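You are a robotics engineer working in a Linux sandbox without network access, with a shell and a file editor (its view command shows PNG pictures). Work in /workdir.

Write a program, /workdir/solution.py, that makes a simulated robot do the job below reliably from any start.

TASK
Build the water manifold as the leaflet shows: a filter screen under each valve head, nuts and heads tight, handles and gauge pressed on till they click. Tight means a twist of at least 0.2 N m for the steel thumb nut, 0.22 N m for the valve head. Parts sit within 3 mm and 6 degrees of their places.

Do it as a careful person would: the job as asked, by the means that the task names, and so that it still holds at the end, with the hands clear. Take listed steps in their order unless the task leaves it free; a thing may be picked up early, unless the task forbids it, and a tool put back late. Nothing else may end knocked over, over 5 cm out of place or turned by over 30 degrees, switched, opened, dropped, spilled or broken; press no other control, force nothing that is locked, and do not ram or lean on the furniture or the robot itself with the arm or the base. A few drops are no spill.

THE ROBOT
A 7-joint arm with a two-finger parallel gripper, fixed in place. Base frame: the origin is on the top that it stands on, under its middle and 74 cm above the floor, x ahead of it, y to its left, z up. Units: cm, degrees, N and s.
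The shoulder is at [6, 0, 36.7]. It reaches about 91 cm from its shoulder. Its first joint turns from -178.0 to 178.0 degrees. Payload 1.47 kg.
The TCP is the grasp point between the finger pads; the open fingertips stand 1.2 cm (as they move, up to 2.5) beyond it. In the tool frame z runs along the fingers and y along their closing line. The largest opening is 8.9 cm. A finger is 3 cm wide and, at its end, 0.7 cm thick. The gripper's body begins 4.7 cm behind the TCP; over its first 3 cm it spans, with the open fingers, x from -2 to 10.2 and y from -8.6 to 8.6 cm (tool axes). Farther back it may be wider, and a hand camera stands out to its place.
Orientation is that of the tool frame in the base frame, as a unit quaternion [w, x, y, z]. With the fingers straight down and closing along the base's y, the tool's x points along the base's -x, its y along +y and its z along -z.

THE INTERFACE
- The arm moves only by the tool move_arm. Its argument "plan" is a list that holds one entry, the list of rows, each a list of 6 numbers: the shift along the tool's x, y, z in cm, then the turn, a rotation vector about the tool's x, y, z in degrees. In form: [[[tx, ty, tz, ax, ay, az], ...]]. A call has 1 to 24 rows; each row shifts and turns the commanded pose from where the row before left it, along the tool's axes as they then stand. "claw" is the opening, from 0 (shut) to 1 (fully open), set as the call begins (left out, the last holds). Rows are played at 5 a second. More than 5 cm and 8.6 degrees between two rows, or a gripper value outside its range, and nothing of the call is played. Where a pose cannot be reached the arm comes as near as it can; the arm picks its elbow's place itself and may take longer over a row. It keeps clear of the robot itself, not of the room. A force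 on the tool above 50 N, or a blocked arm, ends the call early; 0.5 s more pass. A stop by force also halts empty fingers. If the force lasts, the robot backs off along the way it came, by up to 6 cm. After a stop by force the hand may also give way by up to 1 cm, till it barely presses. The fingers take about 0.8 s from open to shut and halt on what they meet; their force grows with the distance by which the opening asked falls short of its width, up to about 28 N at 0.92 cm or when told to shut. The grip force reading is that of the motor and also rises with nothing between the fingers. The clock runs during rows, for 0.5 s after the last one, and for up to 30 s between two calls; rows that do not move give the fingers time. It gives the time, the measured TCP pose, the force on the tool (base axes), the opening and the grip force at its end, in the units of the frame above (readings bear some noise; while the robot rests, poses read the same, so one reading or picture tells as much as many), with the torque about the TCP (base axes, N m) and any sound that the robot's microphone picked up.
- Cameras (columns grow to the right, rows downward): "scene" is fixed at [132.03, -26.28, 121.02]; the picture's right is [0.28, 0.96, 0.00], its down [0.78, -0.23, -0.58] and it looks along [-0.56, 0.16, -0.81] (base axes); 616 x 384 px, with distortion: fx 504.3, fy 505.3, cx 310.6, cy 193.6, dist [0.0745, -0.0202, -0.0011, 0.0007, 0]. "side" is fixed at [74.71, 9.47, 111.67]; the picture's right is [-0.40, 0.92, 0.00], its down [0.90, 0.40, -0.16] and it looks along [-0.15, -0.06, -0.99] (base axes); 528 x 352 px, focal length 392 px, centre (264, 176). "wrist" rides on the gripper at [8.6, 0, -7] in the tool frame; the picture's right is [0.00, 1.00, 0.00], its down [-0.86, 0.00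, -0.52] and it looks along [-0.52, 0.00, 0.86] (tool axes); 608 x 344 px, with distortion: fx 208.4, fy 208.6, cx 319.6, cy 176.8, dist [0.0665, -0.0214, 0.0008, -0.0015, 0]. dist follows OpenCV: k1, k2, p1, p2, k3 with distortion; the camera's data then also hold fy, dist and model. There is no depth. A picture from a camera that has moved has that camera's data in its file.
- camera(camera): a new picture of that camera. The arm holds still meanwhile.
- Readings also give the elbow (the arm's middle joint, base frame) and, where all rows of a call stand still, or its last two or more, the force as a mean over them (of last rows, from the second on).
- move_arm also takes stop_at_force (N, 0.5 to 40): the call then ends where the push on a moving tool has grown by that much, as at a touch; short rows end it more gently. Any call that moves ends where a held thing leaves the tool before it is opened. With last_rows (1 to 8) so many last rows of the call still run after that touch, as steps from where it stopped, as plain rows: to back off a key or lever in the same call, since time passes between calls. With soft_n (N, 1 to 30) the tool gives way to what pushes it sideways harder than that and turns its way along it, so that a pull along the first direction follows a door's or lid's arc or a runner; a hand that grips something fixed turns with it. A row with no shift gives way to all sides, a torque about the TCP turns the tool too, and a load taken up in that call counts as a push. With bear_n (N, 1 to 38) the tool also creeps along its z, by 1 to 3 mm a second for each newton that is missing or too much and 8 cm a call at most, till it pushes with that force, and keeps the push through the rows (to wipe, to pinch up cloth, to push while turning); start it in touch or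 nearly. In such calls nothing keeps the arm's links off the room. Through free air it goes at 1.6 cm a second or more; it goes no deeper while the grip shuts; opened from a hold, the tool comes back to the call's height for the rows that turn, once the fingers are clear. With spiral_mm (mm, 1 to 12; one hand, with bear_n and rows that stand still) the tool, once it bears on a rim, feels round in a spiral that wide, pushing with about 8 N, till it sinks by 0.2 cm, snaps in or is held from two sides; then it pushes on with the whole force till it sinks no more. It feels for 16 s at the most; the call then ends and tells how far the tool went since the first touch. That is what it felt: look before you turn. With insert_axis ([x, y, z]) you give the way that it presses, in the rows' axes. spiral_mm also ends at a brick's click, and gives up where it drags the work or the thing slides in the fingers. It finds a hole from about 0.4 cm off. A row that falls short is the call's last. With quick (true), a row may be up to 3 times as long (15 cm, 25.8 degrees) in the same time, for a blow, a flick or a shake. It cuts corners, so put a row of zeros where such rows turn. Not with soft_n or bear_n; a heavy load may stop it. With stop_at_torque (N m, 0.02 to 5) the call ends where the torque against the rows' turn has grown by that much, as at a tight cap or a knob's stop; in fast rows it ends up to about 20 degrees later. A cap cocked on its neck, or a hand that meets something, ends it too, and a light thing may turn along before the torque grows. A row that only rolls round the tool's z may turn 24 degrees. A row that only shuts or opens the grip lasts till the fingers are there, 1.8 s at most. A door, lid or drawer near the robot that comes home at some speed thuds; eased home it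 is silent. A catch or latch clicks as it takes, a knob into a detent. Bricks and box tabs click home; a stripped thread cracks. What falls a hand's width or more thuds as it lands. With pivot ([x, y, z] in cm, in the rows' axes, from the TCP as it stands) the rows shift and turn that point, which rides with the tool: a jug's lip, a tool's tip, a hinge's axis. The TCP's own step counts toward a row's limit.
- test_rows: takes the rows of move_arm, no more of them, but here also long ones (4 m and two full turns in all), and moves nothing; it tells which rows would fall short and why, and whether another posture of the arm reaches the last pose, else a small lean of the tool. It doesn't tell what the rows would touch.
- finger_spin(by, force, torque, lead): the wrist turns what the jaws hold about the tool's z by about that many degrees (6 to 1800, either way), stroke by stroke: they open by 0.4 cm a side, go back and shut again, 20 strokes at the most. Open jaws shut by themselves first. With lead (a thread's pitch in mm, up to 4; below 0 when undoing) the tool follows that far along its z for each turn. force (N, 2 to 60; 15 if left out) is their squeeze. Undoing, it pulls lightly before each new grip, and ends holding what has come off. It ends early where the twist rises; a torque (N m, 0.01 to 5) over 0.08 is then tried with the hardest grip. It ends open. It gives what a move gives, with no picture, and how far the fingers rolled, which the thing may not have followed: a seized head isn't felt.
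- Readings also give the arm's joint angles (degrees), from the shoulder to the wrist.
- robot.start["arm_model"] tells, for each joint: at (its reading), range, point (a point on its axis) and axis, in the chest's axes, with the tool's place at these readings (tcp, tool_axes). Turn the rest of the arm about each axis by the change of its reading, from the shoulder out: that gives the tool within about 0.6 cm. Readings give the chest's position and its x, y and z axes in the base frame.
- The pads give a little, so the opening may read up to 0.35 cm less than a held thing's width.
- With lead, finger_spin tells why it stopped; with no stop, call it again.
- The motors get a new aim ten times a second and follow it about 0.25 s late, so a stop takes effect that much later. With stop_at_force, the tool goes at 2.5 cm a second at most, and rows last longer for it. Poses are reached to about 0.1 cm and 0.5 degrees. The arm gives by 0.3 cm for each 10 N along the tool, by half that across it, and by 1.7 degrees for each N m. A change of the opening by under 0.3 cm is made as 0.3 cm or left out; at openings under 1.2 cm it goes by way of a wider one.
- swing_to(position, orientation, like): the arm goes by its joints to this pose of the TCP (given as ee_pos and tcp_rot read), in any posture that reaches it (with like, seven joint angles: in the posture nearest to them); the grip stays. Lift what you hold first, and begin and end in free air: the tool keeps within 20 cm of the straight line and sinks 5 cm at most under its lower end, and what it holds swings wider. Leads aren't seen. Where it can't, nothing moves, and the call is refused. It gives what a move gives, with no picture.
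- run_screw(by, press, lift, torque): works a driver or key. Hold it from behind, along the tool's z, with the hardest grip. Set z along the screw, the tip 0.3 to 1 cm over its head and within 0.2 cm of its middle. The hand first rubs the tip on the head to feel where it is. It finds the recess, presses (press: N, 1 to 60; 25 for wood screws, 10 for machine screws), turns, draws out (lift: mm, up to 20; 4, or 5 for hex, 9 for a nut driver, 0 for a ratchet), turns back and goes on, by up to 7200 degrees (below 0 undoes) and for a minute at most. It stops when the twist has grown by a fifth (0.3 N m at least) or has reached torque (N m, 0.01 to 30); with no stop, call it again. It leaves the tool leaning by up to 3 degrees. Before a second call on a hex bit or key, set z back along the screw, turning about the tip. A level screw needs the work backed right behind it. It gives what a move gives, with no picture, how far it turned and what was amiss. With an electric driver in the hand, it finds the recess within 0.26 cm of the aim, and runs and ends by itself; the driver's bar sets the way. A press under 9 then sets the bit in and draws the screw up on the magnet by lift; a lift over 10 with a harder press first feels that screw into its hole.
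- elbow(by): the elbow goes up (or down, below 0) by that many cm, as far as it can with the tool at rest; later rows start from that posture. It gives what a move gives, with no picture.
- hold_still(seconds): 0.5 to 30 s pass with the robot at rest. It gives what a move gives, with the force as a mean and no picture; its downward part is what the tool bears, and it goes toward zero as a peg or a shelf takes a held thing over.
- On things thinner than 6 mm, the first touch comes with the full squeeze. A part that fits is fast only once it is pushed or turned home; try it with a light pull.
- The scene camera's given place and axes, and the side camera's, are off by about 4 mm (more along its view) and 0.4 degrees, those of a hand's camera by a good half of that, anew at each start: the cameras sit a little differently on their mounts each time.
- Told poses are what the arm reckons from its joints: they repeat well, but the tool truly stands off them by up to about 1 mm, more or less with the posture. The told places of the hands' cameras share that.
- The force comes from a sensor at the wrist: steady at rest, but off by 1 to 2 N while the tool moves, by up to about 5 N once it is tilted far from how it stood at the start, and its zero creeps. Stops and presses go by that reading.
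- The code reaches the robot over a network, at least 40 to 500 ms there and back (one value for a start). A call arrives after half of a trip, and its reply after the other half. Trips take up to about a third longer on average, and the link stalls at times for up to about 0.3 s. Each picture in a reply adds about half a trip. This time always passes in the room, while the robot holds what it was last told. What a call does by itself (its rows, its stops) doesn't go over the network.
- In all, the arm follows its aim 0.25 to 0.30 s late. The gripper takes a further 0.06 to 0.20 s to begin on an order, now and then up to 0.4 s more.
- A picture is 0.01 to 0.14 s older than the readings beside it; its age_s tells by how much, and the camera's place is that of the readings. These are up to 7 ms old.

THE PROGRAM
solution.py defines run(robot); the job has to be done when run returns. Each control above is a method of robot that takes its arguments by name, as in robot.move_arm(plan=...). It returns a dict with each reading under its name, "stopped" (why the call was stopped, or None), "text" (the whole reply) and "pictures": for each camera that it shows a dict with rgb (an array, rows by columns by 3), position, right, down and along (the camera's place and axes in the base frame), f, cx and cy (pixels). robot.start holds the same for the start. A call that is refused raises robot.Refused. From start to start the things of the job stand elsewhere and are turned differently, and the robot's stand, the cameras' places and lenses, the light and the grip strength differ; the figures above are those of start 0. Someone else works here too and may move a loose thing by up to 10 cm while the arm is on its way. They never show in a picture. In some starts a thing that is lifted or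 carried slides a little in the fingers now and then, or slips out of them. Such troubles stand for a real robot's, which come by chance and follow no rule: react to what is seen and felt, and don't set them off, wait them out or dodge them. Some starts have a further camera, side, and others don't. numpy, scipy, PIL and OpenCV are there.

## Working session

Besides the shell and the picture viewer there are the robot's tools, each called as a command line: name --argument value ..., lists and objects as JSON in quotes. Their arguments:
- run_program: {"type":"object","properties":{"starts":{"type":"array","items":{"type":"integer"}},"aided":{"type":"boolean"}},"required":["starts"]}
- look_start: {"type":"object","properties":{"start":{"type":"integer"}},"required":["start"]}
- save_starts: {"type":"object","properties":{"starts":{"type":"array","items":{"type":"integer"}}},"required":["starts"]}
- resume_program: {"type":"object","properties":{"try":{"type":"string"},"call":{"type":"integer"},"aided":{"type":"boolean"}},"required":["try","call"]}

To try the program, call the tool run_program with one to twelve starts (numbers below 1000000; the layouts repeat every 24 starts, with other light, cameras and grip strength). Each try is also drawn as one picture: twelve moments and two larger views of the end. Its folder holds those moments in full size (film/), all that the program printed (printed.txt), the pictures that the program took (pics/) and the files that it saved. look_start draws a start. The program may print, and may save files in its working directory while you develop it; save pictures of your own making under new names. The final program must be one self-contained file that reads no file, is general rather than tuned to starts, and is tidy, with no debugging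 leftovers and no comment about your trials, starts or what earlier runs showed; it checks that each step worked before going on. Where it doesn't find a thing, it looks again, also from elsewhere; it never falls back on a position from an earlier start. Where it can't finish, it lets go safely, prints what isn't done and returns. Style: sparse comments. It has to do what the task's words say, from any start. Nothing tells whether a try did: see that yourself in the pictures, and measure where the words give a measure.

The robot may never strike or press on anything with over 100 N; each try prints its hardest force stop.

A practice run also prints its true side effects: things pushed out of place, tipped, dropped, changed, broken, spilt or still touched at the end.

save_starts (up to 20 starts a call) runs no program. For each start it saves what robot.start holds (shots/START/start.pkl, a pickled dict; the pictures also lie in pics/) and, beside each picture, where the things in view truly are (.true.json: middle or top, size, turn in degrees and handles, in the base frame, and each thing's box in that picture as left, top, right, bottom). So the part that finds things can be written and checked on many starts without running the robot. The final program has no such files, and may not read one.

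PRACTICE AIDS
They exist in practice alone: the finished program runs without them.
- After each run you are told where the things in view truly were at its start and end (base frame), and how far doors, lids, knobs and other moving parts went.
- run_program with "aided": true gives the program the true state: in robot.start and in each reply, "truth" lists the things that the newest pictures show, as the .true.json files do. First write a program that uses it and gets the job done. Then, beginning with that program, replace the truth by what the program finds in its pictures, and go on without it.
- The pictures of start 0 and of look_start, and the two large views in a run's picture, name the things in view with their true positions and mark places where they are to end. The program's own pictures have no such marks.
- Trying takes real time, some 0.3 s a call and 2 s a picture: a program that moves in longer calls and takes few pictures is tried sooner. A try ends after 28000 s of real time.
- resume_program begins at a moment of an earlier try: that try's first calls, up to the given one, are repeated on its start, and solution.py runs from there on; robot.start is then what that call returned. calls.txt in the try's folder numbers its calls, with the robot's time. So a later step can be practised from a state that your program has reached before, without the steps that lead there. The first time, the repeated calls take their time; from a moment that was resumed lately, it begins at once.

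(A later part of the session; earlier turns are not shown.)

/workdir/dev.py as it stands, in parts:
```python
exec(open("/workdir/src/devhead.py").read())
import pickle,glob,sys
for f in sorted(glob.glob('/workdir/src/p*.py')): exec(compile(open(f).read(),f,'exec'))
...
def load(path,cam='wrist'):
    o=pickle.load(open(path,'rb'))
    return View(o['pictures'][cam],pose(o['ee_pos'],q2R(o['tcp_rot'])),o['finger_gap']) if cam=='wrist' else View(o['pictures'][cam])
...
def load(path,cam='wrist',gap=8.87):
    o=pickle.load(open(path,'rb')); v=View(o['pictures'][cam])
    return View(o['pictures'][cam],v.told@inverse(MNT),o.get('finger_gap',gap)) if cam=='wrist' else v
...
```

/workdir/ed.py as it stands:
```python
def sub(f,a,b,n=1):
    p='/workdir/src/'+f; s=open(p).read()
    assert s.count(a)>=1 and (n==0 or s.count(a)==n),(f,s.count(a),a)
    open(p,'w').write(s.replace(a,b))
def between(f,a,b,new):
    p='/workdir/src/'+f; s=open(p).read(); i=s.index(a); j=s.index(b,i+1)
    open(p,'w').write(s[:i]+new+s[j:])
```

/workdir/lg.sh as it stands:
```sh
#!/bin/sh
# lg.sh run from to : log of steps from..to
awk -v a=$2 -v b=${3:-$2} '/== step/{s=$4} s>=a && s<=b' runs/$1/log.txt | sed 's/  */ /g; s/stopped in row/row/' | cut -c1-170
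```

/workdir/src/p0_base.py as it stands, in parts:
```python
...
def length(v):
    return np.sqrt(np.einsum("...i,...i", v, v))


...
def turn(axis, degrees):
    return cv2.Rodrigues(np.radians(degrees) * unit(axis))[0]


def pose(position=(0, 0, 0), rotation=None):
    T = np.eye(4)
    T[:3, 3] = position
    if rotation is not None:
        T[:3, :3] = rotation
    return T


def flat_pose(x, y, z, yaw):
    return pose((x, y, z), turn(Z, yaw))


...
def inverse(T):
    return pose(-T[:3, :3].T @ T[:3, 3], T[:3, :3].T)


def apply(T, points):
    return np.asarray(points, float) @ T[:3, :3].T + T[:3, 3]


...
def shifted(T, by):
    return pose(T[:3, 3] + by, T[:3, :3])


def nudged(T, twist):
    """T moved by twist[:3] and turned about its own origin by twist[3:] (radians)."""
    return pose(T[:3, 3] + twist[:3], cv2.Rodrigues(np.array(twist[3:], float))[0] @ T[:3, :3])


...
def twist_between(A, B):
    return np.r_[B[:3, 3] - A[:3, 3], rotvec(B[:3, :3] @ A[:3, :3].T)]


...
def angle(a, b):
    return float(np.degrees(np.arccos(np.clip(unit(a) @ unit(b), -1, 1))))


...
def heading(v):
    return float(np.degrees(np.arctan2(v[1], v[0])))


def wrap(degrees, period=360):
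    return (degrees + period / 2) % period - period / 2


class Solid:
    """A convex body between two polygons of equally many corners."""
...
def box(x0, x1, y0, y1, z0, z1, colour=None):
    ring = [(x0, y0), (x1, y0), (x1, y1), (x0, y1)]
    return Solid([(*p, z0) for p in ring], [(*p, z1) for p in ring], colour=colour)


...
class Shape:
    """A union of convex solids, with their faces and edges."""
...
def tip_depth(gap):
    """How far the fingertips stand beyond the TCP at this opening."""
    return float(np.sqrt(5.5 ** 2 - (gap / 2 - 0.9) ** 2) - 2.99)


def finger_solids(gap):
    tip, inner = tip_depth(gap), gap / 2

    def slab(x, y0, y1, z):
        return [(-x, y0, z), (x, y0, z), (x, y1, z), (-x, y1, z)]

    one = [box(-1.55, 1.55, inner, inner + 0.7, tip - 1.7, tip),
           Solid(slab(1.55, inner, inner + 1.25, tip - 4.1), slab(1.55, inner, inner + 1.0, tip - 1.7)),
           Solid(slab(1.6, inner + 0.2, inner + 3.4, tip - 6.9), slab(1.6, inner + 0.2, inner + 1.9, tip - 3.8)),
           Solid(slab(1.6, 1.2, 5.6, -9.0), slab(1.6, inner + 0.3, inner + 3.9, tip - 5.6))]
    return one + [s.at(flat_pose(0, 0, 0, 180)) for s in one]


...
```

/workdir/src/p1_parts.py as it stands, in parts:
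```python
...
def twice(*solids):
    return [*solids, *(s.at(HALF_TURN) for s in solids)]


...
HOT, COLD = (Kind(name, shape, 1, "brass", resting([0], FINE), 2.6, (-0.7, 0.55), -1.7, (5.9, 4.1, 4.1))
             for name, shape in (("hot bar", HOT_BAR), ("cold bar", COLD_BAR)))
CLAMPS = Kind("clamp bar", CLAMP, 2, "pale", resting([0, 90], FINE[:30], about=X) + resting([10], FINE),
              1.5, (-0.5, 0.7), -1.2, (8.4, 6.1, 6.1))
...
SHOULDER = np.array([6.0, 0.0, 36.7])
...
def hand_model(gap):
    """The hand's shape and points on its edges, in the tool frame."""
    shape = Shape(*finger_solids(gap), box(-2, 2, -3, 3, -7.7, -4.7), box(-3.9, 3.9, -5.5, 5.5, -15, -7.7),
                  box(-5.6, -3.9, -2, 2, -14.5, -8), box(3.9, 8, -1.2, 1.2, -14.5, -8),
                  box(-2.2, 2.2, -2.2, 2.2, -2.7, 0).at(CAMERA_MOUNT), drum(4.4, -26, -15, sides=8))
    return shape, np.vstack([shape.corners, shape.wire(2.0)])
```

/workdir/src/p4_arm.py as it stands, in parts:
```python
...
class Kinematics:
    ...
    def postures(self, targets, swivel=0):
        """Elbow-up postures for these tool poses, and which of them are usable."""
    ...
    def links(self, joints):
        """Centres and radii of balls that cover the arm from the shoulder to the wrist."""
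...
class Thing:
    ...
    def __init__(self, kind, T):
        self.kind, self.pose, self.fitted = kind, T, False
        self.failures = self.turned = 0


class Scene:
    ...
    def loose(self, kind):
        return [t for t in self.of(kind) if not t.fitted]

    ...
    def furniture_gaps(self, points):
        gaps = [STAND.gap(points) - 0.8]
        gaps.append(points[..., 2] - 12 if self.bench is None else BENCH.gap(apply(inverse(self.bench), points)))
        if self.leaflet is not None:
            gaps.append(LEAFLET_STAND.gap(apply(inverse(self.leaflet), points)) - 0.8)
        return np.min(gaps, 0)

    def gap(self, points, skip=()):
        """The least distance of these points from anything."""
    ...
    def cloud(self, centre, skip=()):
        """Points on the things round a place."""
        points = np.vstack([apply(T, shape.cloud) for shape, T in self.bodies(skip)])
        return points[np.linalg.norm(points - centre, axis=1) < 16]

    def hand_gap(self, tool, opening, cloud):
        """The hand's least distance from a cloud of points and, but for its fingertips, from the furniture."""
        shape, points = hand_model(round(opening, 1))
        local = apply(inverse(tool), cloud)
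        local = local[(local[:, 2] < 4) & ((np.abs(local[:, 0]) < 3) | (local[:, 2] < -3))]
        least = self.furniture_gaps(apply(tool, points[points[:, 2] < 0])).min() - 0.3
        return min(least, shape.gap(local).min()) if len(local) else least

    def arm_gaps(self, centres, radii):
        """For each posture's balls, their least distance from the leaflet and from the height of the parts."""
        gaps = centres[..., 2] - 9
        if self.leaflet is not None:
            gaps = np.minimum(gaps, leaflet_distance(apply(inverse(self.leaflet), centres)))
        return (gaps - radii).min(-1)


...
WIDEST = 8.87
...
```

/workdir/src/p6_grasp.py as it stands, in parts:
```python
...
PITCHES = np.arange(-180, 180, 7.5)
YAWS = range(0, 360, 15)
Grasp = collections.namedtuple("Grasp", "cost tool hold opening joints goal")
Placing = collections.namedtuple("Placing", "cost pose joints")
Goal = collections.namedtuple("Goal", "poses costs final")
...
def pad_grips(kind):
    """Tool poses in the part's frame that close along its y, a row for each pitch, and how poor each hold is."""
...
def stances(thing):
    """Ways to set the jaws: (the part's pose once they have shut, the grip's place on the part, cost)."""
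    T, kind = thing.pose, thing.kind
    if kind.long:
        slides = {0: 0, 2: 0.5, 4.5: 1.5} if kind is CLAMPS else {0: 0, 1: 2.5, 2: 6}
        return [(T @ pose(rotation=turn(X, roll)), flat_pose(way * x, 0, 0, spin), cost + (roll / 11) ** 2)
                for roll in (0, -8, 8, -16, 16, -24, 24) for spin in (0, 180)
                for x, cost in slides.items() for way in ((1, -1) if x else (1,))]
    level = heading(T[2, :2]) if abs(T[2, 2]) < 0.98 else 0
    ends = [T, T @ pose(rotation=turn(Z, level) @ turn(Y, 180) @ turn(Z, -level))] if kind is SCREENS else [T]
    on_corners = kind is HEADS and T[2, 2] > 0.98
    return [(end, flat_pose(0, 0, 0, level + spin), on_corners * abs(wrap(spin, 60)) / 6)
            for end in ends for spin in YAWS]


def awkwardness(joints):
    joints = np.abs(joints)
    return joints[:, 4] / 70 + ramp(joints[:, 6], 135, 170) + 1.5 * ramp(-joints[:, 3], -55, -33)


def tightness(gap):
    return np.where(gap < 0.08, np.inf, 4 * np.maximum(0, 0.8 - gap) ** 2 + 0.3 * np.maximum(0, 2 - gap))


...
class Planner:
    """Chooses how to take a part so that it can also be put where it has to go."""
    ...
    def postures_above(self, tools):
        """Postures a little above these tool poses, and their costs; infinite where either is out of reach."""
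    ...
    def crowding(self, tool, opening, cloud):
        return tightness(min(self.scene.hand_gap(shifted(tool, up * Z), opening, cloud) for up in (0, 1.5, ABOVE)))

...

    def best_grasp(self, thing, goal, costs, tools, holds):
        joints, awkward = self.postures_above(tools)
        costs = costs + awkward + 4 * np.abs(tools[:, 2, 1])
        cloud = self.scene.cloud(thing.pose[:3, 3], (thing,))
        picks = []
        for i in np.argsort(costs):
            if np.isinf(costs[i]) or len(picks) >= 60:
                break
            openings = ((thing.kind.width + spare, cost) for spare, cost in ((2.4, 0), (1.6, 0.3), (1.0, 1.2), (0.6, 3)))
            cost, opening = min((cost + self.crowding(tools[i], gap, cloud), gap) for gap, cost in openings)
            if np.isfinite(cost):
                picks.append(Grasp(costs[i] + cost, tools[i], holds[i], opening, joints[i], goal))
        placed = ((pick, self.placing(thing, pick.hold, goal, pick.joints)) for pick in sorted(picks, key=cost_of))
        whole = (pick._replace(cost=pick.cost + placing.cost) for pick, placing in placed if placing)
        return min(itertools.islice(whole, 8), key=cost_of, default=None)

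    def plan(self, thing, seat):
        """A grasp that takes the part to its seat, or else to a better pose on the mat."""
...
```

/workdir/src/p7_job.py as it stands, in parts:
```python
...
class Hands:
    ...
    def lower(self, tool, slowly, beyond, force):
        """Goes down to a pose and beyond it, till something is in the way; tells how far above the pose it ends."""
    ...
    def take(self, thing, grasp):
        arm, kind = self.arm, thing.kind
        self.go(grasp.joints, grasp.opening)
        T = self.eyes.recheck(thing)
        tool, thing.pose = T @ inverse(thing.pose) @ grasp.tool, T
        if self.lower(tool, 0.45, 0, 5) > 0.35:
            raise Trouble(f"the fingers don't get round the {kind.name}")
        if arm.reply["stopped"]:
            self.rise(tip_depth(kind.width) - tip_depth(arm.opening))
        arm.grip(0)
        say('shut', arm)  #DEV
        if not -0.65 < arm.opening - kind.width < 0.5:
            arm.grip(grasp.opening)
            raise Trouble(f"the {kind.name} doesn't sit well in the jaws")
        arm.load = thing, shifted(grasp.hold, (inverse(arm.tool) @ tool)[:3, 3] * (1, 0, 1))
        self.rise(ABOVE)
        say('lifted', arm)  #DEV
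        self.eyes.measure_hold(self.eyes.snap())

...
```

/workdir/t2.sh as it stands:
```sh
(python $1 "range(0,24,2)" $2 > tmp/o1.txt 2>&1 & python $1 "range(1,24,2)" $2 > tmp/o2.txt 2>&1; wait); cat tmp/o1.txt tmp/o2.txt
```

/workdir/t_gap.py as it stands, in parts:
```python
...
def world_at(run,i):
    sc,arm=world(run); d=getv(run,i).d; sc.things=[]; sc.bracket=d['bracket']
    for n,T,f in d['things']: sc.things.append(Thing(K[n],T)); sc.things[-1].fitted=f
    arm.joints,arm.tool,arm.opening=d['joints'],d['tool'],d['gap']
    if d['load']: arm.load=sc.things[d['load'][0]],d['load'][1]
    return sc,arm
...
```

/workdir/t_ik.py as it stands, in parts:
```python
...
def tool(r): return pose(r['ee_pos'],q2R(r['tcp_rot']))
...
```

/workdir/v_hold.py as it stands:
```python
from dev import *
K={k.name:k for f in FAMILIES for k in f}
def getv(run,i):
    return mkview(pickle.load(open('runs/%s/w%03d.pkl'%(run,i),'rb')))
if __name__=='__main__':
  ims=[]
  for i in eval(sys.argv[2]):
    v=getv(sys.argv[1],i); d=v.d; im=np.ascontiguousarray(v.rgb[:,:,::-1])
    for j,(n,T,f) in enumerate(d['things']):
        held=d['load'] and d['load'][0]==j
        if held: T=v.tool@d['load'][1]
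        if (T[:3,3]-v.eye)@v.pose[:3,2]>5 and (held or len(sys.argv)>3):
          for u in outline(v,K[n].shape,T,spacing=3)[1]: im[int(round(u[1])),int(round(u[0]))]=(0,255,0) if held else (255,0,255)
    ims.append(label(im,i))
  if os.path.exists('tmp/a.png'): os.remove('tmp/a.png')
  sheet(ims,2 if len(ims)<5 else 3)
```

```bash
cd /workdir && cat > t5.py <<'E'
from t_gap import *
sc,arm=world_at('018_start5',33); pl=Planner(arm,sc)
t,=sc.loose(CLAMPS); p=t.pose[:3,3]; print(p,length((p-SHOULDER)[:2]),'axis vs radial',wrap(heading(t.pose[:3,0])-heading(p-SHOULDER),180), apply(inverse(sc.bench),p), apply(inverse(sc.leaflet),p))
grips,poor=pad_grips(CLAMPS)
for roll in (-45,-32,-24,-16,0,16,24,32,45):
  for x in (-5.5,-4.5,-2,0,2,4.5,5.5):
    for spin in (0,180):
      T=t.pose@pose(rotation=turn(X,roll))@flat_pose(x,0,0,spin)
      rows=np.flatnonzero(np.abs(PITCHES)<80); tools=T@grips[rows,poor[rows].argmin(1)]
      q,ok=arm.kin.postures(tools); ab,c=pl.postures_above(tools)
      if ok.any(): print(roll,x,spin,PITCHES[rows][ok],c[ok],np.array([sc.hand_gap(T,3,sc.cloud(p,(t,))) for T in tools[ok]]),sc.arm_gaps(*arm.kin.links(q[ok])))
E
python t5.py | sed 's/  */ /g'
```

```text
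[ 58.9 -63.5 1.9] 82.66938884919999 axis vs radial -66.96783653109571 [-41.2 -15.1 1.9] [-32.8 -30. 1.9]
-45 -5.5 0 [15. 22.5] [inf inf] [-0.3 -0.5] [-1.7 -1. ]
-45 -5.5 180 [-22.5 -15. ] [inf inf] [-0.5 -0.3] [-1. -1.7]
-45 -4.5 0 [ 7.5 15. 22.5 30. 37.5] [inf inf inf inf 5.1] [-0. -0.3 -0.5 -0.9 -0.8] [-1.2 -1.7 -0.8 0.2 1.3]
-45 -4.5 180 [-37.5 -30. -22.5 -15. -7.5] [ 5. inf inf inf inf] [-0.8 -0.9 -0.5 -0.3 -0. ] [ 1.3 0.2 -0.8 -1.7 -1.2]
-45 -2 0 [ 0. 7.5 15. 22.5 30. 37.5 45. ] [inf inf inf inf 3.5 4. 5.3] [ 0.2 -0. -0.3 -0.5 -0.9 -1. -1.2] [-0.3 -1. -1.6 -1.1 2.4 2.6 1.7]
-45 -2 180 [-45. -37.5 -30. -22.5 -15. -7.5 0. ] [inf 4.2 3.6 inf inf inf inf] [-0.9 -0.8 -0.9 -0.5 -0.3 -0. 0.2] [ 1.7 2.6 2.4 -1.1 -1.6 -1. -0.3]
-45 0 0 [-7.5 0. 7.5 15. 22.5 30. 37.5 45. 52.5] [inf inf inf inf inf 3.2 3.7 4.8 inf] [-0. 0.2 -0. -0.3 -0.5 -0.9 -1.3 -1.2 -1.8] [ 0.2 0. -0.8 -0.1 -0.9 3.2 3.2 2.2 0.4]
-45 0 180 [-30. -22.5 -15. -7.5 0. 7.5] [3.5 inf inf inf inf inf] [-0.9 -0.5 -0.3 -0. 0.2 -0. ] [ 3.2 -0.9 -0.1 -0.8 0. 0.2]
-45 2 0 [ 7.5 15. 22.5 30. 37.5 45. 52.5] [inf inf inf 3. 3.5 4.5 8.3] [-0. -0.3 -0.5 -0.9 -0.8 -1.2 -1.3] [-0.6 -0.2 -1.4 3.8 3.6 2.5 0.8]
-45 2 180 [-22.5 -15. -7.5 0. 7.5] [inf inf inf inf inf] [-0.5 -0.3 -0. 0.2 -0. ] [-1.4 -0.2 -0.6 0.3 0.6]
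-45 4.5 0 [ 7.5 15. 22.5 30. 37.5 45. 52.5] [inf inf inf 2.8 3.2 4.2 6.7] [-0. -0.3 -0.5 -0.9 -0.8 -0.9 -0.9] [ 0.5 0.1 -1.7 4.4 4. 2.8 1.1]
-45 4.5 180 [-22.5 -15. -7.5 0. 7.5 15. ] [inf inf inf inf 3.6 inf] [-0.5 -0.3 -0. 0.2 -0. -0.3] [-1.7 0.1 0.5 0.6 0.9 0.7]
-45 5.5 0 [ 7.5 15. 22.5 30. 37.5 45. 52.5] [inf inf inf 2.7 3.1 4.1 6.3] [-0. -0.3 -0.5 -0.9 -0.8 -0.8 -0.8] [ 0.6 -0.3 -1.8 4.6 4.1 2.9 1.2]
-45 5.5 180 [-22.5 -15. -7.5 0. 7.5 15. ] [inf inf inf inf 2.9 4.7] [-0.5 -0.3 -0. 0.2 -0. -0.3] [-1.8 -0.3 0.6 0.8 1.1 0.9]
-32 -2 0 [15. 22.5 30. ] [1.9 2.4 3.1] [ 0.9 0.6 -0.3] [2.7 3.2 3.2]
-32 -2 180 [-30. -22.5 -15. ] [2.5 1.9 1.7] [0.1 0.4 0.7] [3.2 3.2 2.7]
-32 0 0 [ 7.5 15. 22.5 30. 37.5] [1.6 1.4 2. 2.8 3.5] [ 1.2 0.9 0.4 -0.5 -1.3] [3.8 4.7 4. 4. 3.7]
-32 0 180 [-37.5 -30. -22.5 -15. -7.5] [2.7 2.1 1.6 1.1 1.6] [-0.1 0.1 0.4 0.7 0.9] [3.7 4. 4. 4.7 3.8]
-32 2 0 [ 0. 7.5 15. 22.5 30. 37.5 45. ] [1.9 1.1 1.1 1.8 2.6 3.2 4.1] [ 1. 1.2 0.9 0.6 0.1 -0.2 -1. ] [3.7 5. 4.7 4.3 4.4 4.2 3.1]
-32 2 180 [-45. -37.5 -30. -22.5 -15. -7.5 0. ] [3.3 2.5 1.9 1.4 0.8 1.1 1.9] [-0.4 -0.1 0.1 0.4 0.7 0.9 1.1] [3.1 4.2 4.4 4.3 4.7 5. 3.7]
-32 4.5 0 [-7.5 0. 7.5 15. 22.5 30. 37.5 45. ] [2.3 1.2 0.6 0.8 1.6 2.3 3. 3.8] [ 0.9 1. 1.2 0.9 0.6 0.3 0.1 -1. ] [3.2 4.6 5.1 4.7 4.7 4.9 4.6 3.5]
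-32 4.5 180 [-45. -37.5 -30. -22.5 -15. -7.5 0. 7.5] [3.1 2.4 1.7 1.2 0.6 0.6 1.2 2.3] [-0.4 -0.1 0.1 0.4 0.7 0.9 1.1 1.2] [3.5 4.6 4.9 4.7 4.7 5.1 4.6 3.2]
-32 5.5 0 [-7.5 0. 7.5 15. 22.5 30. 37.5 45. ] [2. 1.1 0.5 0.9 1.6 2.3 2.9 3.7] [ 0.9 1. 1.2 0.9 0.6 0.3 0.1 -1. ] [4.5 4.6 5.1 4.8 4.9 5.1 4.8 3.6]
-32 5.5 180 [-45. -37.5 -30. -22.5 -15. -7.5 0. 7.5] [3. 2.3 1.6 1.1 0.6 0.5 1.1 1.9] [-0.4 -0.1 0.1 0.4 0.7 0.9 1.1 1.2] [3.7 4.8 5.1 4.9 4.8 5.1 4.6 4.5]
-24 2 0 [22.5 30. ] [2.5 3.2] [0.9 0.3] [5.1 5.3]
-24 2 180 [-30. -22.5] [2.4 2. ] [0.6 0.8] [5.3 5.1]
-24 4.5 0 [ 7.5 15. 22.5 30. 37.5] [1.5 1.5 2. 2.7 3.5] [1.7 1.5 1.2 0.9 0.6] [5.3 6.8 6.5 5.9 5.2]
-24 4.5 180 [-37.5 -30. -22.5 -15. -7.5] [2.6 2. 1.5 1.3 1.5] [0.3 0.6 0.8 1.1 1.3] [5.2 5.9 6.5 6.8 5.3]
-24 5.5 0 [ 7.5 15. 22.5 30. 37.5] [1.2 1.4 1.9 2.6 3.4] [1.7 1.5 1.2 0.9 0.6] [6.4 7.3 6.6 6.1 5.3]
-24 5.5 180 [-37.5 -30. -22.5 -15. -7.5] [2.4 1.9 1.4 1.1 1.2] [0.3 0.6 0.8 1.1 1.3] [5.3 6.1 6.6 7.3 6.4]
```

```bash
cd /workdir && timeout 550 sh t2.sh t_plan.py 9.5
```

```text
0 24 23s 
2 21 11s valve head r71 t90 c1.6 g90 tilt23/23 roll0 op2.4
4 25 18s valve head r21 t90 c2.0 g90 tilt8/7 roll0 op2.4 NOROUTE | valve head r32 t90 c9.6 g0 tilt23/68 roll-0 op2.4
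6 23 15s 
8 26 20s thumb nut r66 t180 c10.0 g90 tilt68/23 roll-0 op2.4 | valve head r45 t108 c2.4 g90 tilt3/15 roll-0 op2.4
10 23 16s 
12 23 17s 
14 26 19s thumb nut r75 t90 c2.1 g90 tilt15/0 roll15 op2.4
16 25 18s valve head r29 t90 c0.9 g90 tilt0/0 roll-0 op2.4 | valve head r53 t127 c0.8 g90 tilt7/30 roll-0 op2.4
18 23 18s valve head r28 t90 c6.1 g0 tilt37/52 roll0 op2.4 NOROUTE
20 26 18s valve head r42 t110 c1.1 g90 tilt3/23 roll-0 op2.4 | valve head r54 t110 c0.9 g90 tilt5/15 roll0 op2.4
22 24 17s filter screen r25 t90 c5.3 g12 tilt30/48 roll0 op2.4 NOROUTE
1 25 25s clamp bar r84 t15 c10.2 g0 tilt32/30 roll-27 op2.4 | valve head r15 t130 c6.3 g112 tilt38/53 roll23 op1.6
3 25 16s valve head r55 t132 c1.1 g90 tilt4/38 roll-0 op2.4
5 24 19s clamp bar r83 t5 c12.0 g0 tilt41/30 roll-29 op2.4
7 23 14s 
9 24 16s 
11 23 14s valve head r20 t90 c2.5 g90 tilt17/8 roll15 op2.4
13 24 17s valve head r46 t106 c1.3 g90 tilt16/0 roll0 op2.4
15 23 19s 
17 24 17s 
19 24 15s valve head r37 t110 c2.5 g90 tilt25/0 roll14 op2.4
21 26 19s clamp bar r81 t0 c10.7 g0 tilt34/30 roll-16 op2.4 | thumb nut r67 t89 c0.5 g90 tilt1/0 roll0 op2.4
23 23 17s 
```

```bash
cd /workdir && cat > t1.py <<'E'
from t_gap import *
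np.set_printoptions(precision=2)
for i in (12,14,15,16,17,18,19,20,41):
    d=getv('018_start1',i).d; B=inverse(d['bracket'])
    print(i,[(t['name'][:4],apply(B,t['centre']),t['tilt'],round(t['yaw']-heading(d['bracket'][:3,0])) if 'yaw' in t else '') for t in d['truth'] if 'water' in t['name']])
    print('    ',[(n[:4],apply(B,T[:3,3]),round(angle(T[:3,2],Z)),round(heading((B@T)[:3,0]))) for n,T,f in d['things'] if n in('hot bar','cold bar')])
print(d['truth'][1].keys())
E
python t1.py | sed 's/array//g; s/  */ /g'; ./lg.sh 018_start1 0 | head -24; python v_hold.py 018_start1 "[15,16,17,18]" 1
```

```text
12 [('hot ', ([-29.23, 9.61, 3.4 ]), 0, 0), ('cold', ([-29.19, 1.61, 3.4 ]), 0, 0)]
 []
14 [('hot ', ([-29.23, 9.61, 3.4 ]), 0, 0), ('cold', ([-29.19, 1.61, 3.4 ]), 0, 0)]
 [('cold', ([-29.23, 2.13, 2.85]), 0, 0), ('hot ', ([-29.19, 10.1 , 2.8 ]), 0, 0)]
15 [('hot ', ([-30.07, 6.19, 3.4 ]), 0, 1), ('cold', ([-29.19, 1.61, 3.4 ]), 0, 0)]
 [('cold', ([-29.23, 2.13, 2.85]), 0, 0), ('hot ', ([-29.18, 10.08, 2.8 ]), 0, 0)]
16 [('hot ', ([-30.07, 6.19, 3.4 ]), 0, 1), ('cold', ([-29.19, 1.61, 3.4 ]), 0, 0)]
 [('cold', ([-29.23, 2.13, 2.85]), 0, 0), ('hot ', ([-29.18, 10.08, 2.8 ]), 0, 0)]
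17 [('hot ', ([-30.07, 6.19, 3.4 ]), 0, 1), ('cold', ([-29.19, 1.61, 3.4 ]), 0, 0)]
 [('cold', ([-29.23, 2.13, 2.85]), 0, 0), ('hot ', ([-29.18, 10.08, 2.8 ]), 0, 0)]
18 [('hot ', ([-30.07, 6.19, 3.4 ]), 0, 1), ('cold', ([-29.19, 1.61, 3.4 ]), 0, 0)]
 [('cold', ([-29.23, 2.13, 2.85]), 0, 0), ('hot ', ([-30.06, 6.73, 2.8 ]), 0, 1)]
19 [('hot ', ([-30.07, 6.19, 3.4 ]), 0, 1), ('cold', ([-29.19, 1.61, 3.4 ]), 0, 0)]
 [('cold', ([-29.23, 2.13, 2.85]), 0, 0), ('hot ', ([-30.09, 6.76, 2.8 ]), 0, 1)]
20 [('hot ', ([-30.07, 6.19, 3.4 ]), 0, 1), ('cold', ([-29.19, 1.61, 3.4 ]), 0, 0)]
 [('cold', ([-29.23, 2.13, 2.85]), 0, 0), ('hot ', ([-30.09, 6.76, 2.8 ]), 0, 1)]
41 [('hot ', ([-30.07, 6.19, 3.4 ]), 0, 1), ('cold', ([-29.19, 1.61, 3.4 ]), 0, 0)]
 [('cold', ([-29.23, 2.13, 2.85]), 0, 0), ('hot ', ([-30.06, 6.76, 2.8 ]), 0, 1)]
dict_keys(['name', 'centre', 'size', 'yaw', 'tilt', 'foot_top_z'])
 12 == step 0 hot bar (0, 4.4) call 29 t 50.2 wall 252 cpu 42 mem 204 things 20
 14 inspect hot bar 2 19.68 0.66 hot bar er bar [0.35 0.32 0.65] tilt 0/0
 14 plan 0.39 final tilt 0.0 open 5.0 at [-29.18 10.08 2.8 ] 0.0
 15 recheck [0.1 0.05 0. ] 0.06 ?
 15 TROUBLE the hot bar isn't where it was t 95.4 B [-29.18 10.2 9.4 ] F [-0.2, -0.3, -0.1] gap 4.99 
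 17 inspect hot bar 2 15.22 0.59 hot bar er bar [0.37 0.4 0.7 ] tilt 0/0
 17 plan 2.28 final tilt 0.0 open 4.2 at [-30.06 6.73 2.8 ] 0.0
 18 recheck [ 0.01 -0.05 0. ] 0.58 er bar [0.36 0.45 0.6 ] tilt 0/0
 18 lower 0.53 [-0.08 -0.1 ] t 116.2 B [-30.11 6.89 4.95] F [-0.7, -1.2, 0.5] gap 4.19 row 7: touch
 18 lower 0.69 [0.04 0.05] t 118.0 B [-30.09 6.7 5.11] F [-1.2, -1.8, 1.0] gap 4.19 row 5: touch
 18 TROUBLE the fingers don't get round the hot bar t 118.0 B [-30.09 6.7 5.11] F [-1.2, -1.8, 1.0] gap 4.19 row 5: touch
 20 inspect hot bar 2 19.79 0.64 hot bar er bar [0.37 0.41 0.66] tilt 0/0
 20 plan 2.28 final tilt 0.0 open 4.2 at [-30.07 6.74 2.8 ] 0.0
 21 recheck [-0.01 -0.01 0. ] 0.58 er bar [0.37 0.42 0.6 ] tilt 0/0
 21 lower 0.62 [-0.09 -0.02] t 136.7 B [-30.02 6.83 5.04] F [-0.5, -0.6, 0.2] gap 4.24 row 6: touch
 21 lower 0.69 [ 0.08 -0.04] t 138.3 B [-30.16 6.73 5.11] F [-0.9, -0.4, 0.5] gap 4.24 row 4: touch
 21 TROUBLE the fingers don't get round the hot bar t 138.3 B [-30.16 6.73 5.11] F [-0.9, -0.4, 0.5] gap 4.24 row 4: touch
 23 inspect hot bar 2 19.75 0.63 hot bar er bar [0.36 0.42 0.67] tilt 0/0
 23 plan 2.28 final tilt 0.0 open 4.2 at [-30.08 6.75 2.8 ] 0.0
 24 recheck [-0.01 -0. 0. ] 0.59 er bar [0.38 0.43 0.6 ] tilt 0/0
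 24 lower 0.56 [-0.02 -0.07] t 156.9 B [-30.1 6.83 4.98] F [-0.9, -0.2, 0.8] gap 4.16 row 8: touch
 24 lower 0.64 [-0.05 -0.01] t 158.7 B [-30.04 6.81 5.06] F [-1.1, -0.4, 1.4] gap 4.16 row 5: touch
 24 TROUBLE the fingers don't get round the hot bar t 158.7 B [-30.04 6.81 5.06] F [-1.1, -0.4, 1.4] gap 4.16 row 5: touch
 26 inspect hot bar 2 20.35 0.64 hot bar er bar [0.34 0.41 0.65] tilt 0/0
```

View /workdir/tmp/a.png

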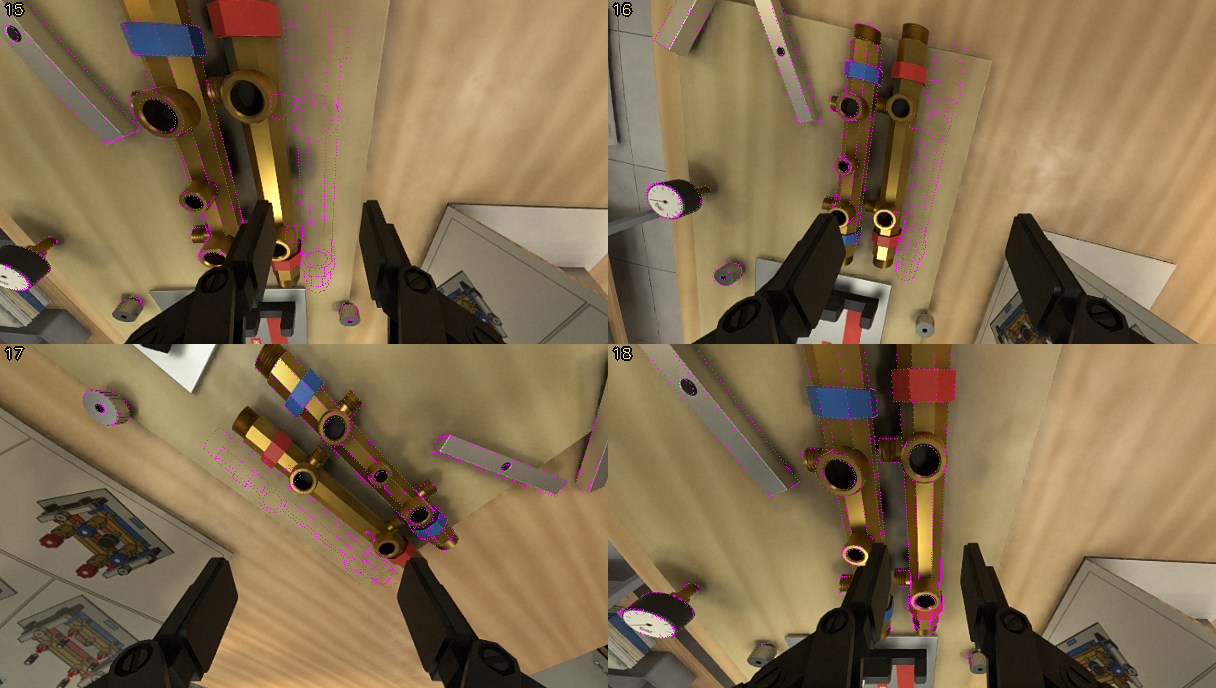

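```bash
cd /workdir
python - <<'E'
from ed import *
sub('p1_parts.py','''    shape = Shape(*finger_solids(gap), box(-2, 2, -3, 3, -7.7, -4.7), box(-3.9, 3.9, -5.5, 5.5, -15, -7.7),
                  box(-5.6, -3.9, -2, 2, -14.5, -8), box(3.9, 8, -1.2, 1.2, -14.5, -8),
''','''    tip, inner = tip_depth(gap), gap / 2
    wedge = Solid(slab(1.55, inner, inner + 2.9, tip - 6), slab(1.55, inner, inner + 0.7, tip))
    shape = Shape(*twice(wedge, *finger_solids(gap)[2:4]),
                  box(-2, 2, -3, 3, -7.7, -4.7), box(-3.9, 3.9, -5.5, 5.5, -15, -7.7),
                  box(-5.6, -3.9, -2, 2, -14.5, -8), box(3.9, 8, -1.2, 1.2, -14.5, -8),
''')
sub('p0_base.py','''def finger_solids(gap):
    tip, inner = tip_depth(gap), gap / 2

    def slab(x, y0, y1, z):
        return [(-x, y0, z), (x, y0, z), (x, y1, z), (-x, y1, z)]

''','''def slab(x, y0, y1, z):
    return [(-x, y0, z), (x, y0, z), (x, y1, z), (-x, y1, z)]


def finger_solids(gap):
    tip, inner = tip_depth(gap), gap / 2
''')
g='p6_grasp.py'
between(g,"    if kind.long:\n        slides","    level = heading",'''    if kind.long:
        slides = {0: 0, 2: 0.5, 4.5: 1.5} if kind is CLAMPS else {0: 0, 1: 2.5, 2: 6}
        turns = [(0, roll) for roll in range(-24, 25, 8)]
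        turns += itertools.product((-45, -32, -18, 18, 32, 45), (-8, 0, 8)) if kind is CLAMPS else []
        return [(nudged(T @ pose(way * x * X, turn(X, roll)), np.r_[[0] * 5, np.radians(yaw)]) @ pose(-way * x * X),
                 flat_pose(way * x, 0, 0, spin), cost + (roll / 11) ** 2 + abs(yaw) / 10)
                for yaw, roll in turns for spin in (0, 180)
                for x, cost in slides.items() for way in ((1, -1) if x else (1,))]
''')
sub(g,'''def awkwardness(''','''def span_between_jaws(thing, tool):
    """The opening at which the jaws would first touch the part; a clamp bar may lie askew between them."""
    sine = min(abs(tool[:3, 1] @ thing.pose[:3, 0]), 0.9) * thing.kind.long
    return (thing.kind.width + 3.1 * sine) / np.sqrt(1 - sine ** 2)


def likeness(tools, tool):
    """Near 1 for tool poses whose fingers stand like those of the given one, else near 0."""
    sines = [length(np.cross(tools[:, :3, i], tool[:3, i])) for i in (1, 2)]
    return np.exp(-length(tools[:, :3, 3] - tool[:3, 3]) / 2 - 3 * sines[0] - sines[1])


def awkwardness(''')
between(g,"    def best_grasp(self","        placed = ",'''    def best_grasp(self, thing, goal, costs, tools, holds):
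        joints, awkward = self.postures_above(tools)
        costs = costs + awkward + 4 * np.abs(tools[:, 2, 1]) + 5 * sum(likeness(tools, T) for T in thing.missed)
        cloud = self.scene.cloud(thing.pose[:3, 3], (thing,))
        picks = []
        for i in np.argsort(costs):
            if np.isinf(costs[i]) or len(picks) >= 60:
                break
            span = span_between_jaws(thing, tools[i])
            openings = ((min(span + spare, WIDEST), cost) for spare, cost in SPARE_OPENING.items())
            cost, opening = min((cost + self.crowding(tools[i], gap, cloud), gap) for gap, cost in openings)
            if span > thing.kind.width + 0.5:
                cost += tightness(self.scene.gap(apply(tools[i] @ holds[i], thing.kind.shape.cloud) + Z, (thing,)))
            if np.isfinite(cost):
                picks.append(Grasp(costs[i] + cost, tools[i], holds[i], opening, joints[i], goal))
''')
sub(g,"YAWS = range(0, 360, 15)\n","YAWS = range(0, 360, 15)\nSPARE_OPENING = {2.4: 0, 1.6: 0.3, 1.0: 1.2, 0.6: 3}  # cm beyond the part's width: cost\n")
sub('p4_arm.py',"        self.failures = self.turned = 0\n","        self.failures = self.turned = 0\n        self.missed = []  # tool poses of grips that failed\n")
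sub('p7_job.py','''        if self.lower(tool, 0.45, 0, 5) > 0.35:
''','''        thing.missed.append(tool)
        if self.lower(tool, 0.45, 0, 5) > 0.35:
''')
sub('p7_job.py','''        arm.load = thing, shifted(''','''        thing.missed.clear()
        arm.load = thing, shifted(''')
E
cat > t5.py <<'E'
from t_gap import *
for run,i,kind,seat in (('018_start5',33,CLAMPS,flat_pose(-10.3,0,0,90)),('018_start1',19,HOT,flat_pose(0,4.4,0,0))):
  sc,arm=world_at(run,i); pl=Planner(arm,sc)
  t,=sc.loose(kind)
  for k in range(3):
    t0=time.time(); g=pl.plan(t,sc.bracket@seat); t.missed.append(g.tool)
    print('%.1f final %s open %.1f tilt %.0f'%(g.cost,g.goal.final,g.opening,angle(g.tool[:3,2],-Z)),np.degrees(twist_between(t.pose,g.tool@g.hold)[3:])@t.pose[:3,:3],inverse(g.hold)[:3,3],'%.1fs'%(time.time()-t0))
E
sed -i 's/^import pickle,glob,sys/import pickle,glob,sys,time\nnote=say=lambda *a:None; versus=lambda *a:""/' dev.py; python t5.py; ./lg.sh 018_start7 7 | head -12; ./lg.sh 018_start7 10 | cut -c1-140 | head -60
```

```text
10.4 final True open 6.1 tilt 45 [-0.  0. 32.] [ 2.7 -0.   2.5] 6.0s
11.1 final True open 6.1 tilt 46 [-7.8 -2.2 31.9] [-1.  -0.   1.8] 5.2s
12.0 final True open 7.6 tilt 45 [ 0. -0. 45.] [ 0.7 -0.   2.5] 5.2s
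3.8 final True open 3.6 tilt 8 [-8. -0. -0.] [0.  0.  1.6] 1.8s
7.5 final True open 3.6 tilt 15 [ 0.  0. -0.] [-0.5  0.   1.7] 1.2s
9.2 final True open 4.2 tilt 18 [-16.  -0.  -0.] [ 0.3 -0.   2. ] 2.6s
 56 == step 7 filter screen (-5.5, 4.4) call 171 t 687.8 wall 1071 cpu 73 mem 235 things 20
 58 inspect filter screen 2 0.34 0.62 filter screen screen [-0. -0.01 0.03] tilt 0/0
 58 plan 0.9 final tilt 0.0 open 3.9 at [16.71 4.04 2.5 ] 0.0
 58 TROUBLE the arm didn't get to its place t 706.0 B [16.97 3.05 9.95] F [-0.2, 0.4, -0.1] gap 8.89 
 60 inspect filter screen 2 0.43 0.67 filter screen screen [-0.02 0.02 -0.01] tilt 0/0
 60 plan 0.77 final tilt 0.0 open 3.9 at [ 11.94 -13.77 2.5 ] 0.0
 61 recheck [ 0.06 -0.02 0. ] 0.64 screen [-0.08 0.04 0. ] tilt 0/0
 61 lower -0.04 [0.02 0.02] t 726.9 B [ 11.89 -13.82 5.02] F [0.0, 0.2, -0.2] gap 3.96 
 61 shut t 729.1 B [ 11.89 -13.82 5.02] F [0.1, 0.4, 0.1] gap 1.47 
 61 lifted t 731.0 B [ 11.94 -13.76 10. ] F [0.0, 0.6, 0.0] gap 1.47 
 62 hold False slip [-0.02 0.08] 0.04 sup 0.5 0.01 px 0.64 true screen [-0.02 0.01 -0.02] tilt 0/0
 62 carried t 737.8 B [-5.59 4.43 15.25] F [0.1, 0.6, 0.2] gap 1.47 
 76 == step 10 valve head (5.5, 4.4) call 233 t 835.0 wall 1198 cpu 82 mem 242 things 20
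 78 inspect valve head 2 1.44 0.55 valve head e head [0.05 0.02 0.07] tilt 90/90
 78 plan 13.72 12.0 tilt 37.49 open 6.0 at [ 7.86 11.44 2.73] 89.99
 79 recheck [0.02 0.03 0. ] 0.43 e head [ 0.03 -0. 0.07] tilt 90/90
 79 lower 3.51 [-0.03 -0. ] t 860.9 B [ 7.89 11.72 7.85] F [-0.9, 0.6, 0.0] gap 6.01 row 3: the arm was blocked (forearm on something outsid
 79 lower 1.54 [-0.01 0.1 ] t 863.0 B [ 7.96 11.64 5.88] F [-0.4, 0.5, -0.1] gap 6.01 row 4: the arm was blocked
 79 lower 0.01 [ 0.05 -0.02] t 865.6 B [ 7.83 11.67 4.35] F [-0.8, 0.6, 0.2] gap 6.01 
 79 shut t 867.6 B [ 7.82 11.69 4.36] F [-0.7, 0.8, 0.2] gap 3.61 
 79 lifted t 869.5 B [ 7.82 11.68 9.4 ] F [-0.5, 0.2, -1.2] gap 3.61 
 80 hold False slip [0.03 0.05] 1.07 sup 0.65 0.16 px 1.08 true e head [ 0.03 -0.02 -0.02] tilt 90/90
 80 TROUBLE the valve head slipped out of the fingers t 881.0 B [-20.99 0.49 9.62] F [-0.3, 0.6, -0.2] gap 0.0 row 21: the held thing left t
 82 inspect valve head 2 0.69 0.51 valve head e head [-0.01 0.08 0.05] tilt 90/90
 82 plan 9.78 0.0 tilt 45.0 open 6.0 at [19.69 -8.93 2.75] 90.0
 83 recheck [0.08 0.06 0. ] 0.47 e head [-0.08 0.02 0.05] tilt 90/90
 83 lower 0.05 [-0.01 0.01] t 902.3 B [19.45 -9.61 4.39] F [-0.3, 0.1, 0.1] gap 6.01 
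 83 shut t 904.2 B [19.45 -9.61 4.4 ] F [-0.3, 0.1, 0.1] gap 3.61 
 83 lifted t 906.2 B [19.49 -9.55 9.4 ] F [-0.4, 0.2, -1.3] gap 3.61 
 84 hold False slip [ 0.06 -0.03] 1.01 sup 0.43 -0.03 px 0.5 true e head [-0.1 -0.05 0.04] tilt 90/90
 84 carried t 911.1 B [22.2 -5.53 9.24] F [-0.6, 0.7, -1.4] gap 3.61 
 85 hold False slip [-0.16 0.25] 1.9 sup 0.45 -0.0 px 1.05 true e head [-0.07 0.04 0.09] tilt 0/0
 85 lower 0.04 [0.09 0.01] t 916.0 B [22.17 -5.59 4.34] F [-0.9, 0.4, 0.0] gap 3.61 row 10: touch
 85 released t 917.7 B [22.17 -5.59 4.34] F [-0.6, 0.7, -0.2] gap 5.04 
 85 TROUBLE the valve head can't be looked at t 919.7 B [22.2 -5.51 9.28] F [-0.8, 0.5, -0.5] gap 5.04 
 85 TROUBLE the valve head can't be looked at t 925.9 B [22.22 -5.51 16.07] F [-0.6, 0.4, -0.1] gap 5.04 
 87 inspect valve head 2 0.87 0.51 valve head e head [ 0.02 -0.02 0.06] tilt 90/90
 87 plan 10.15 0.0 tilt 45.0 open 6.0 at [36.08 -9.64 2.74] 90.0
 88 recheck [-0.02 0.05 0. ] 0.55 e head [ 0.05 -0.07 0.06] tilt 90/90
 88 lower -0.0 [0.01 0.03] t 953.1 B [36.71 -9.97 4.32] F [-0.3, 0.2, -0.1] gap 6.01 
 88 shut t 955.3 B [36.71 -9.97 4.33] F [-0.3, 0.4, -0.1] gap 3.61 
 88 lifted t 957.2 B [36.67 -9.92 9.33] F [-0.5, 0.2, -1.6] gap 3.61 
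 89 hold False slip [0.04 0.02] -1.03 sup 0.5 0.03 px 0.87 true e head [0.02 0.04 0.04] tilt 90/90
 89 carried t 963.2 B [33.74 -5.38 9.36] F [-0.7, 0.6, -1.3] gap 3.61 
 90 hold False slip [-0.05 0.13] -0.01 sup 0.35 0.04 px 0.91 true e head [-0.05 -0.14 0.1 ] tilt 0/0
 90 lower 1.67 [0.04 0.07] t 966.5 B [33.82 -5.52 6. ] F [-0.4, 0.8, -1.5] gap 3.61 
 90 lower 1.69 [0.04 0.08] t 967.8 B [33.83 -5.52 6.02] F [-0.4, 0.9, -1.5] gap 3.61 
 90 TROUBLE something lies where the part was to be put down t 967.8 B [33.83 -5.52 6.02] F [-0.4, 0.9, -1.5] gap 3.61 
 90 carried t 970.9 B [33.73 -5.4 9.27] F [-0.9, 0.9, -1.1] gap 3.61 
 91 hold False slip [-0.15 0.18] 0.83 sup 0.45 0.03 px 0.53 true e head [-0.1 -0.05 0.05] tilt 1/0
 91 lower 1.92 [0.02 0.09] t 974.2 B [33.85 -5.51 6.25] F [-0.5, 0.4, -1.4] gap 3.61 
 91 lower 1.79 [ 0.05 -0.02] t 975.5 B [33.74 -5.47 6.12] F [-0.8, 0.4, -1.6] gap 3.61 
 91 carried t 981.8 B [33.53 -7.68 9.39] F [-0.2, 0.1, -1.2] gap 3.61 
 92 hold False slip [-0.04 0.08] -1.13 sup 0.45 0.06 px 0.77 true e head [-0.06 -0.03 0.07] tilt 90/90
 92 lower -0.02 [0.06 0.02] t 986.9 B [33.53 -7.72 4.35] F [-0.4, 0.4, 0.2] gap 3.61 row 11: touch
 92 released t 988.6 B [33.53 -7.72 4.35] F [-0.3, 0.3, 0.0] gap 5.04 
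 94 inspect valve head 2 1.03 0.52 valve head e head [-0.05 0.06 0.05] tilt 90/90
 94 plan 10.06 0.0 tilt 45.0 open 6.0 at [33.5 -7. 2.75] 90.0
 95 recheck [0.02 0.01 0. ] 0.51 e head [-0.08 0.05 0.05] tilt 90/90
 95 lower 0.03 [-0.04 -0.01] t 1019.2 B [33.56 -7.61 4.36] F [0.1, 0.3, -0.2] gap 6.01 
 95 shut t 1021.2 B [33.55 -7.62 4.37] F [0.2, 0.1, 0.0] gap 3.61 
 95 lifted t 1023.2 B [33.53 -7.6 9.37] F [-0.2, 0.4, -1.5] gap 3.61 
 96 hold False slip [-0.04 0.09] -1.17 sup 0.45 0.04 px 0.83 true e head [ 0.03 -0.09 0.04] tilt 90/90
 96 carried t 1028.7 B [33.78 -5.43 9.29] F [-0.6, 0.9, -1.5] gap 3.61 
 97 hold False slip [-0.11 0.16] 0.61 sup 0.43 0.06 px 0.48 true e head [-0.03 -0.05 0.1 ] tilt 0/0
 97 lower 1.93 [ 0.01 -0. ] t 1032.0 B [33.79 -5.41 6.19] F [-0.7, 0.8, -1.3] gap 3.61 
 97 lower 1.94 [ 0.01 -0. ] t 1033.3 B [33.79 -5.41 6.2 ] F [-0.8, 0.8, -1.2] gap 3.61 
 97 TROUBLE something lies where the part was to be put down t 1033.3 B [33.79 -5.41 6.2 ] F [-0.8, 0.8, -1.2] gap 3.61 
 97 carried t 1036.1 B [33.79 -5.45 8.63] F [-0.6, 1.2, -1.7] gap 3.61 
 98 hold False slip [-0.1 0.09] -1.36 sup 0.45 0.04 px 0.57 true e head [-0. -0.03 0.05] tilt 0/0
 98 lower 1.96 [0.01 0.03] t 1039.1 B [33.81 -5.43 6.22] F [-0.9, 0.6, -1.2] gap 3.61 
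 98 lower 2.02 [ 0.03 -0.03] t 1040.4 B [33.75 -5.41 6.28] F [-0.8, 0.8, -1.3] gap 3.61 
```

```bash
cd /workdir && cat > t7.py <<'E'
from t_gap import *
np.set_printoptions(precision=2)
for i,z in ((90,6.0),(91,6.2),(97,6.2)):
  sc,arm=world_at('018_start7',i); d=getv('018_start7',i).d; B=inverse(sc.bracket)
  T=shifted(arm.tool,(z-arm.tool[2,3])*Z); print(i,arm.joints,(B@T)[:3].round(2).tolist())
  sh,pts=hand_model(3.6)
  for t in sc.things:
    if t is arm.load[0]: continue
    c=apply(inverse(T)@t.pose,t.kind.shape.cloud); g=sh.gap(c)
    if g.min()<3: print('  ',t.kind.name,apply(B,t.pose[:3,3]),g.min(),c[g.argmin()])
  g=sc.furniture_gaps(apply(T,pts)); print('   furn',g.min(),pts[g.argmin()], 'arm',sc.arm_gaps(*arm.kin.links(arm.joints)))
print([(t['name'][-8:],apply(B,t['centre']).round(1).tolist()) for t in d['truth'] if apply(B,t['centre'])[0]>15])
print([(t.kind.name[-8:],apply(B,t.pose[:3,3]).round(1).tolist()) for t in sc.things if apply(B,t.pose[:3,3])[0]>15])
print(apply(B,SHOULDER))
E
python t7.py; python v_hold.py 018_start7 "[87,90]" 1; ls runs/018_start7/film
```

```text
90 [ 41.8  45.4  -7.4 171.    1.  -80.9   8.5] [[-0.13, -0.98, -0.13, 33.74], [-0.69, 0.19, -0.7, -5.38], [0.71, -0.0, -0.71, 6.0]]
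   furn 1.9742038376006652 [-1.55  2.5   2.44] arm [6.78]
91 [ 41.4  45.2  -7.1 171.    0.9 -80.4   7.5] [[-0.12, -0.98, -0.13, 33.73], [-0.7, 0.18, -0.69, -5.4], [0.7, 0.0, -0.71, 6.2]]
   furn 2.1691136671803948 [-1.55 -2.5   2.44] arm [6.81]
97 [ 48.1  46.  -12.5 170.9   0.5 -80.3  12.6] [[-0.13, -0.98, -0.13, 33.78], [-0.7, 0.19, -0.69, -5.43], [0.71, 0.01, -0.71, 6.2]]
   furn 2.1653829653038645 [-1.55 -2.5   2.44] arm [6.73]
[('lve head', [30.8, -16.9, 2.8]), ('lve head', [21.5, -7.1, 3.7]), ('lve head', [33.5, -7.1, 8.6]), ('e handle', [24.6, 2.2, 2.1])]
[('gauge', [20.1, -17.6, 3.1]), ('d handle', [30.3, 12.9, 2.1]), ('e handle', [28.4, 6.4, 2.1]), ('e handle', [45.8, -6.3, 0.9]), ('lve head', [30.7, -16.9, 2.8]), ('d handle', [24.6, 2.3, 2.1]), ('lve head', [21.5, -7.1, 3.7]), ('lve head', [33.5, -7.0, 2.8])]
[39.01 27.6  36.7 ]
00_0s.png
01_44s.png
02_117s.png
03_175s.png
04_247s.png
05_446s.png
06_684s.png
07_953s.png
08_1338s.png
09_1587s.png
10_1861s.png
11_2087s.png
```

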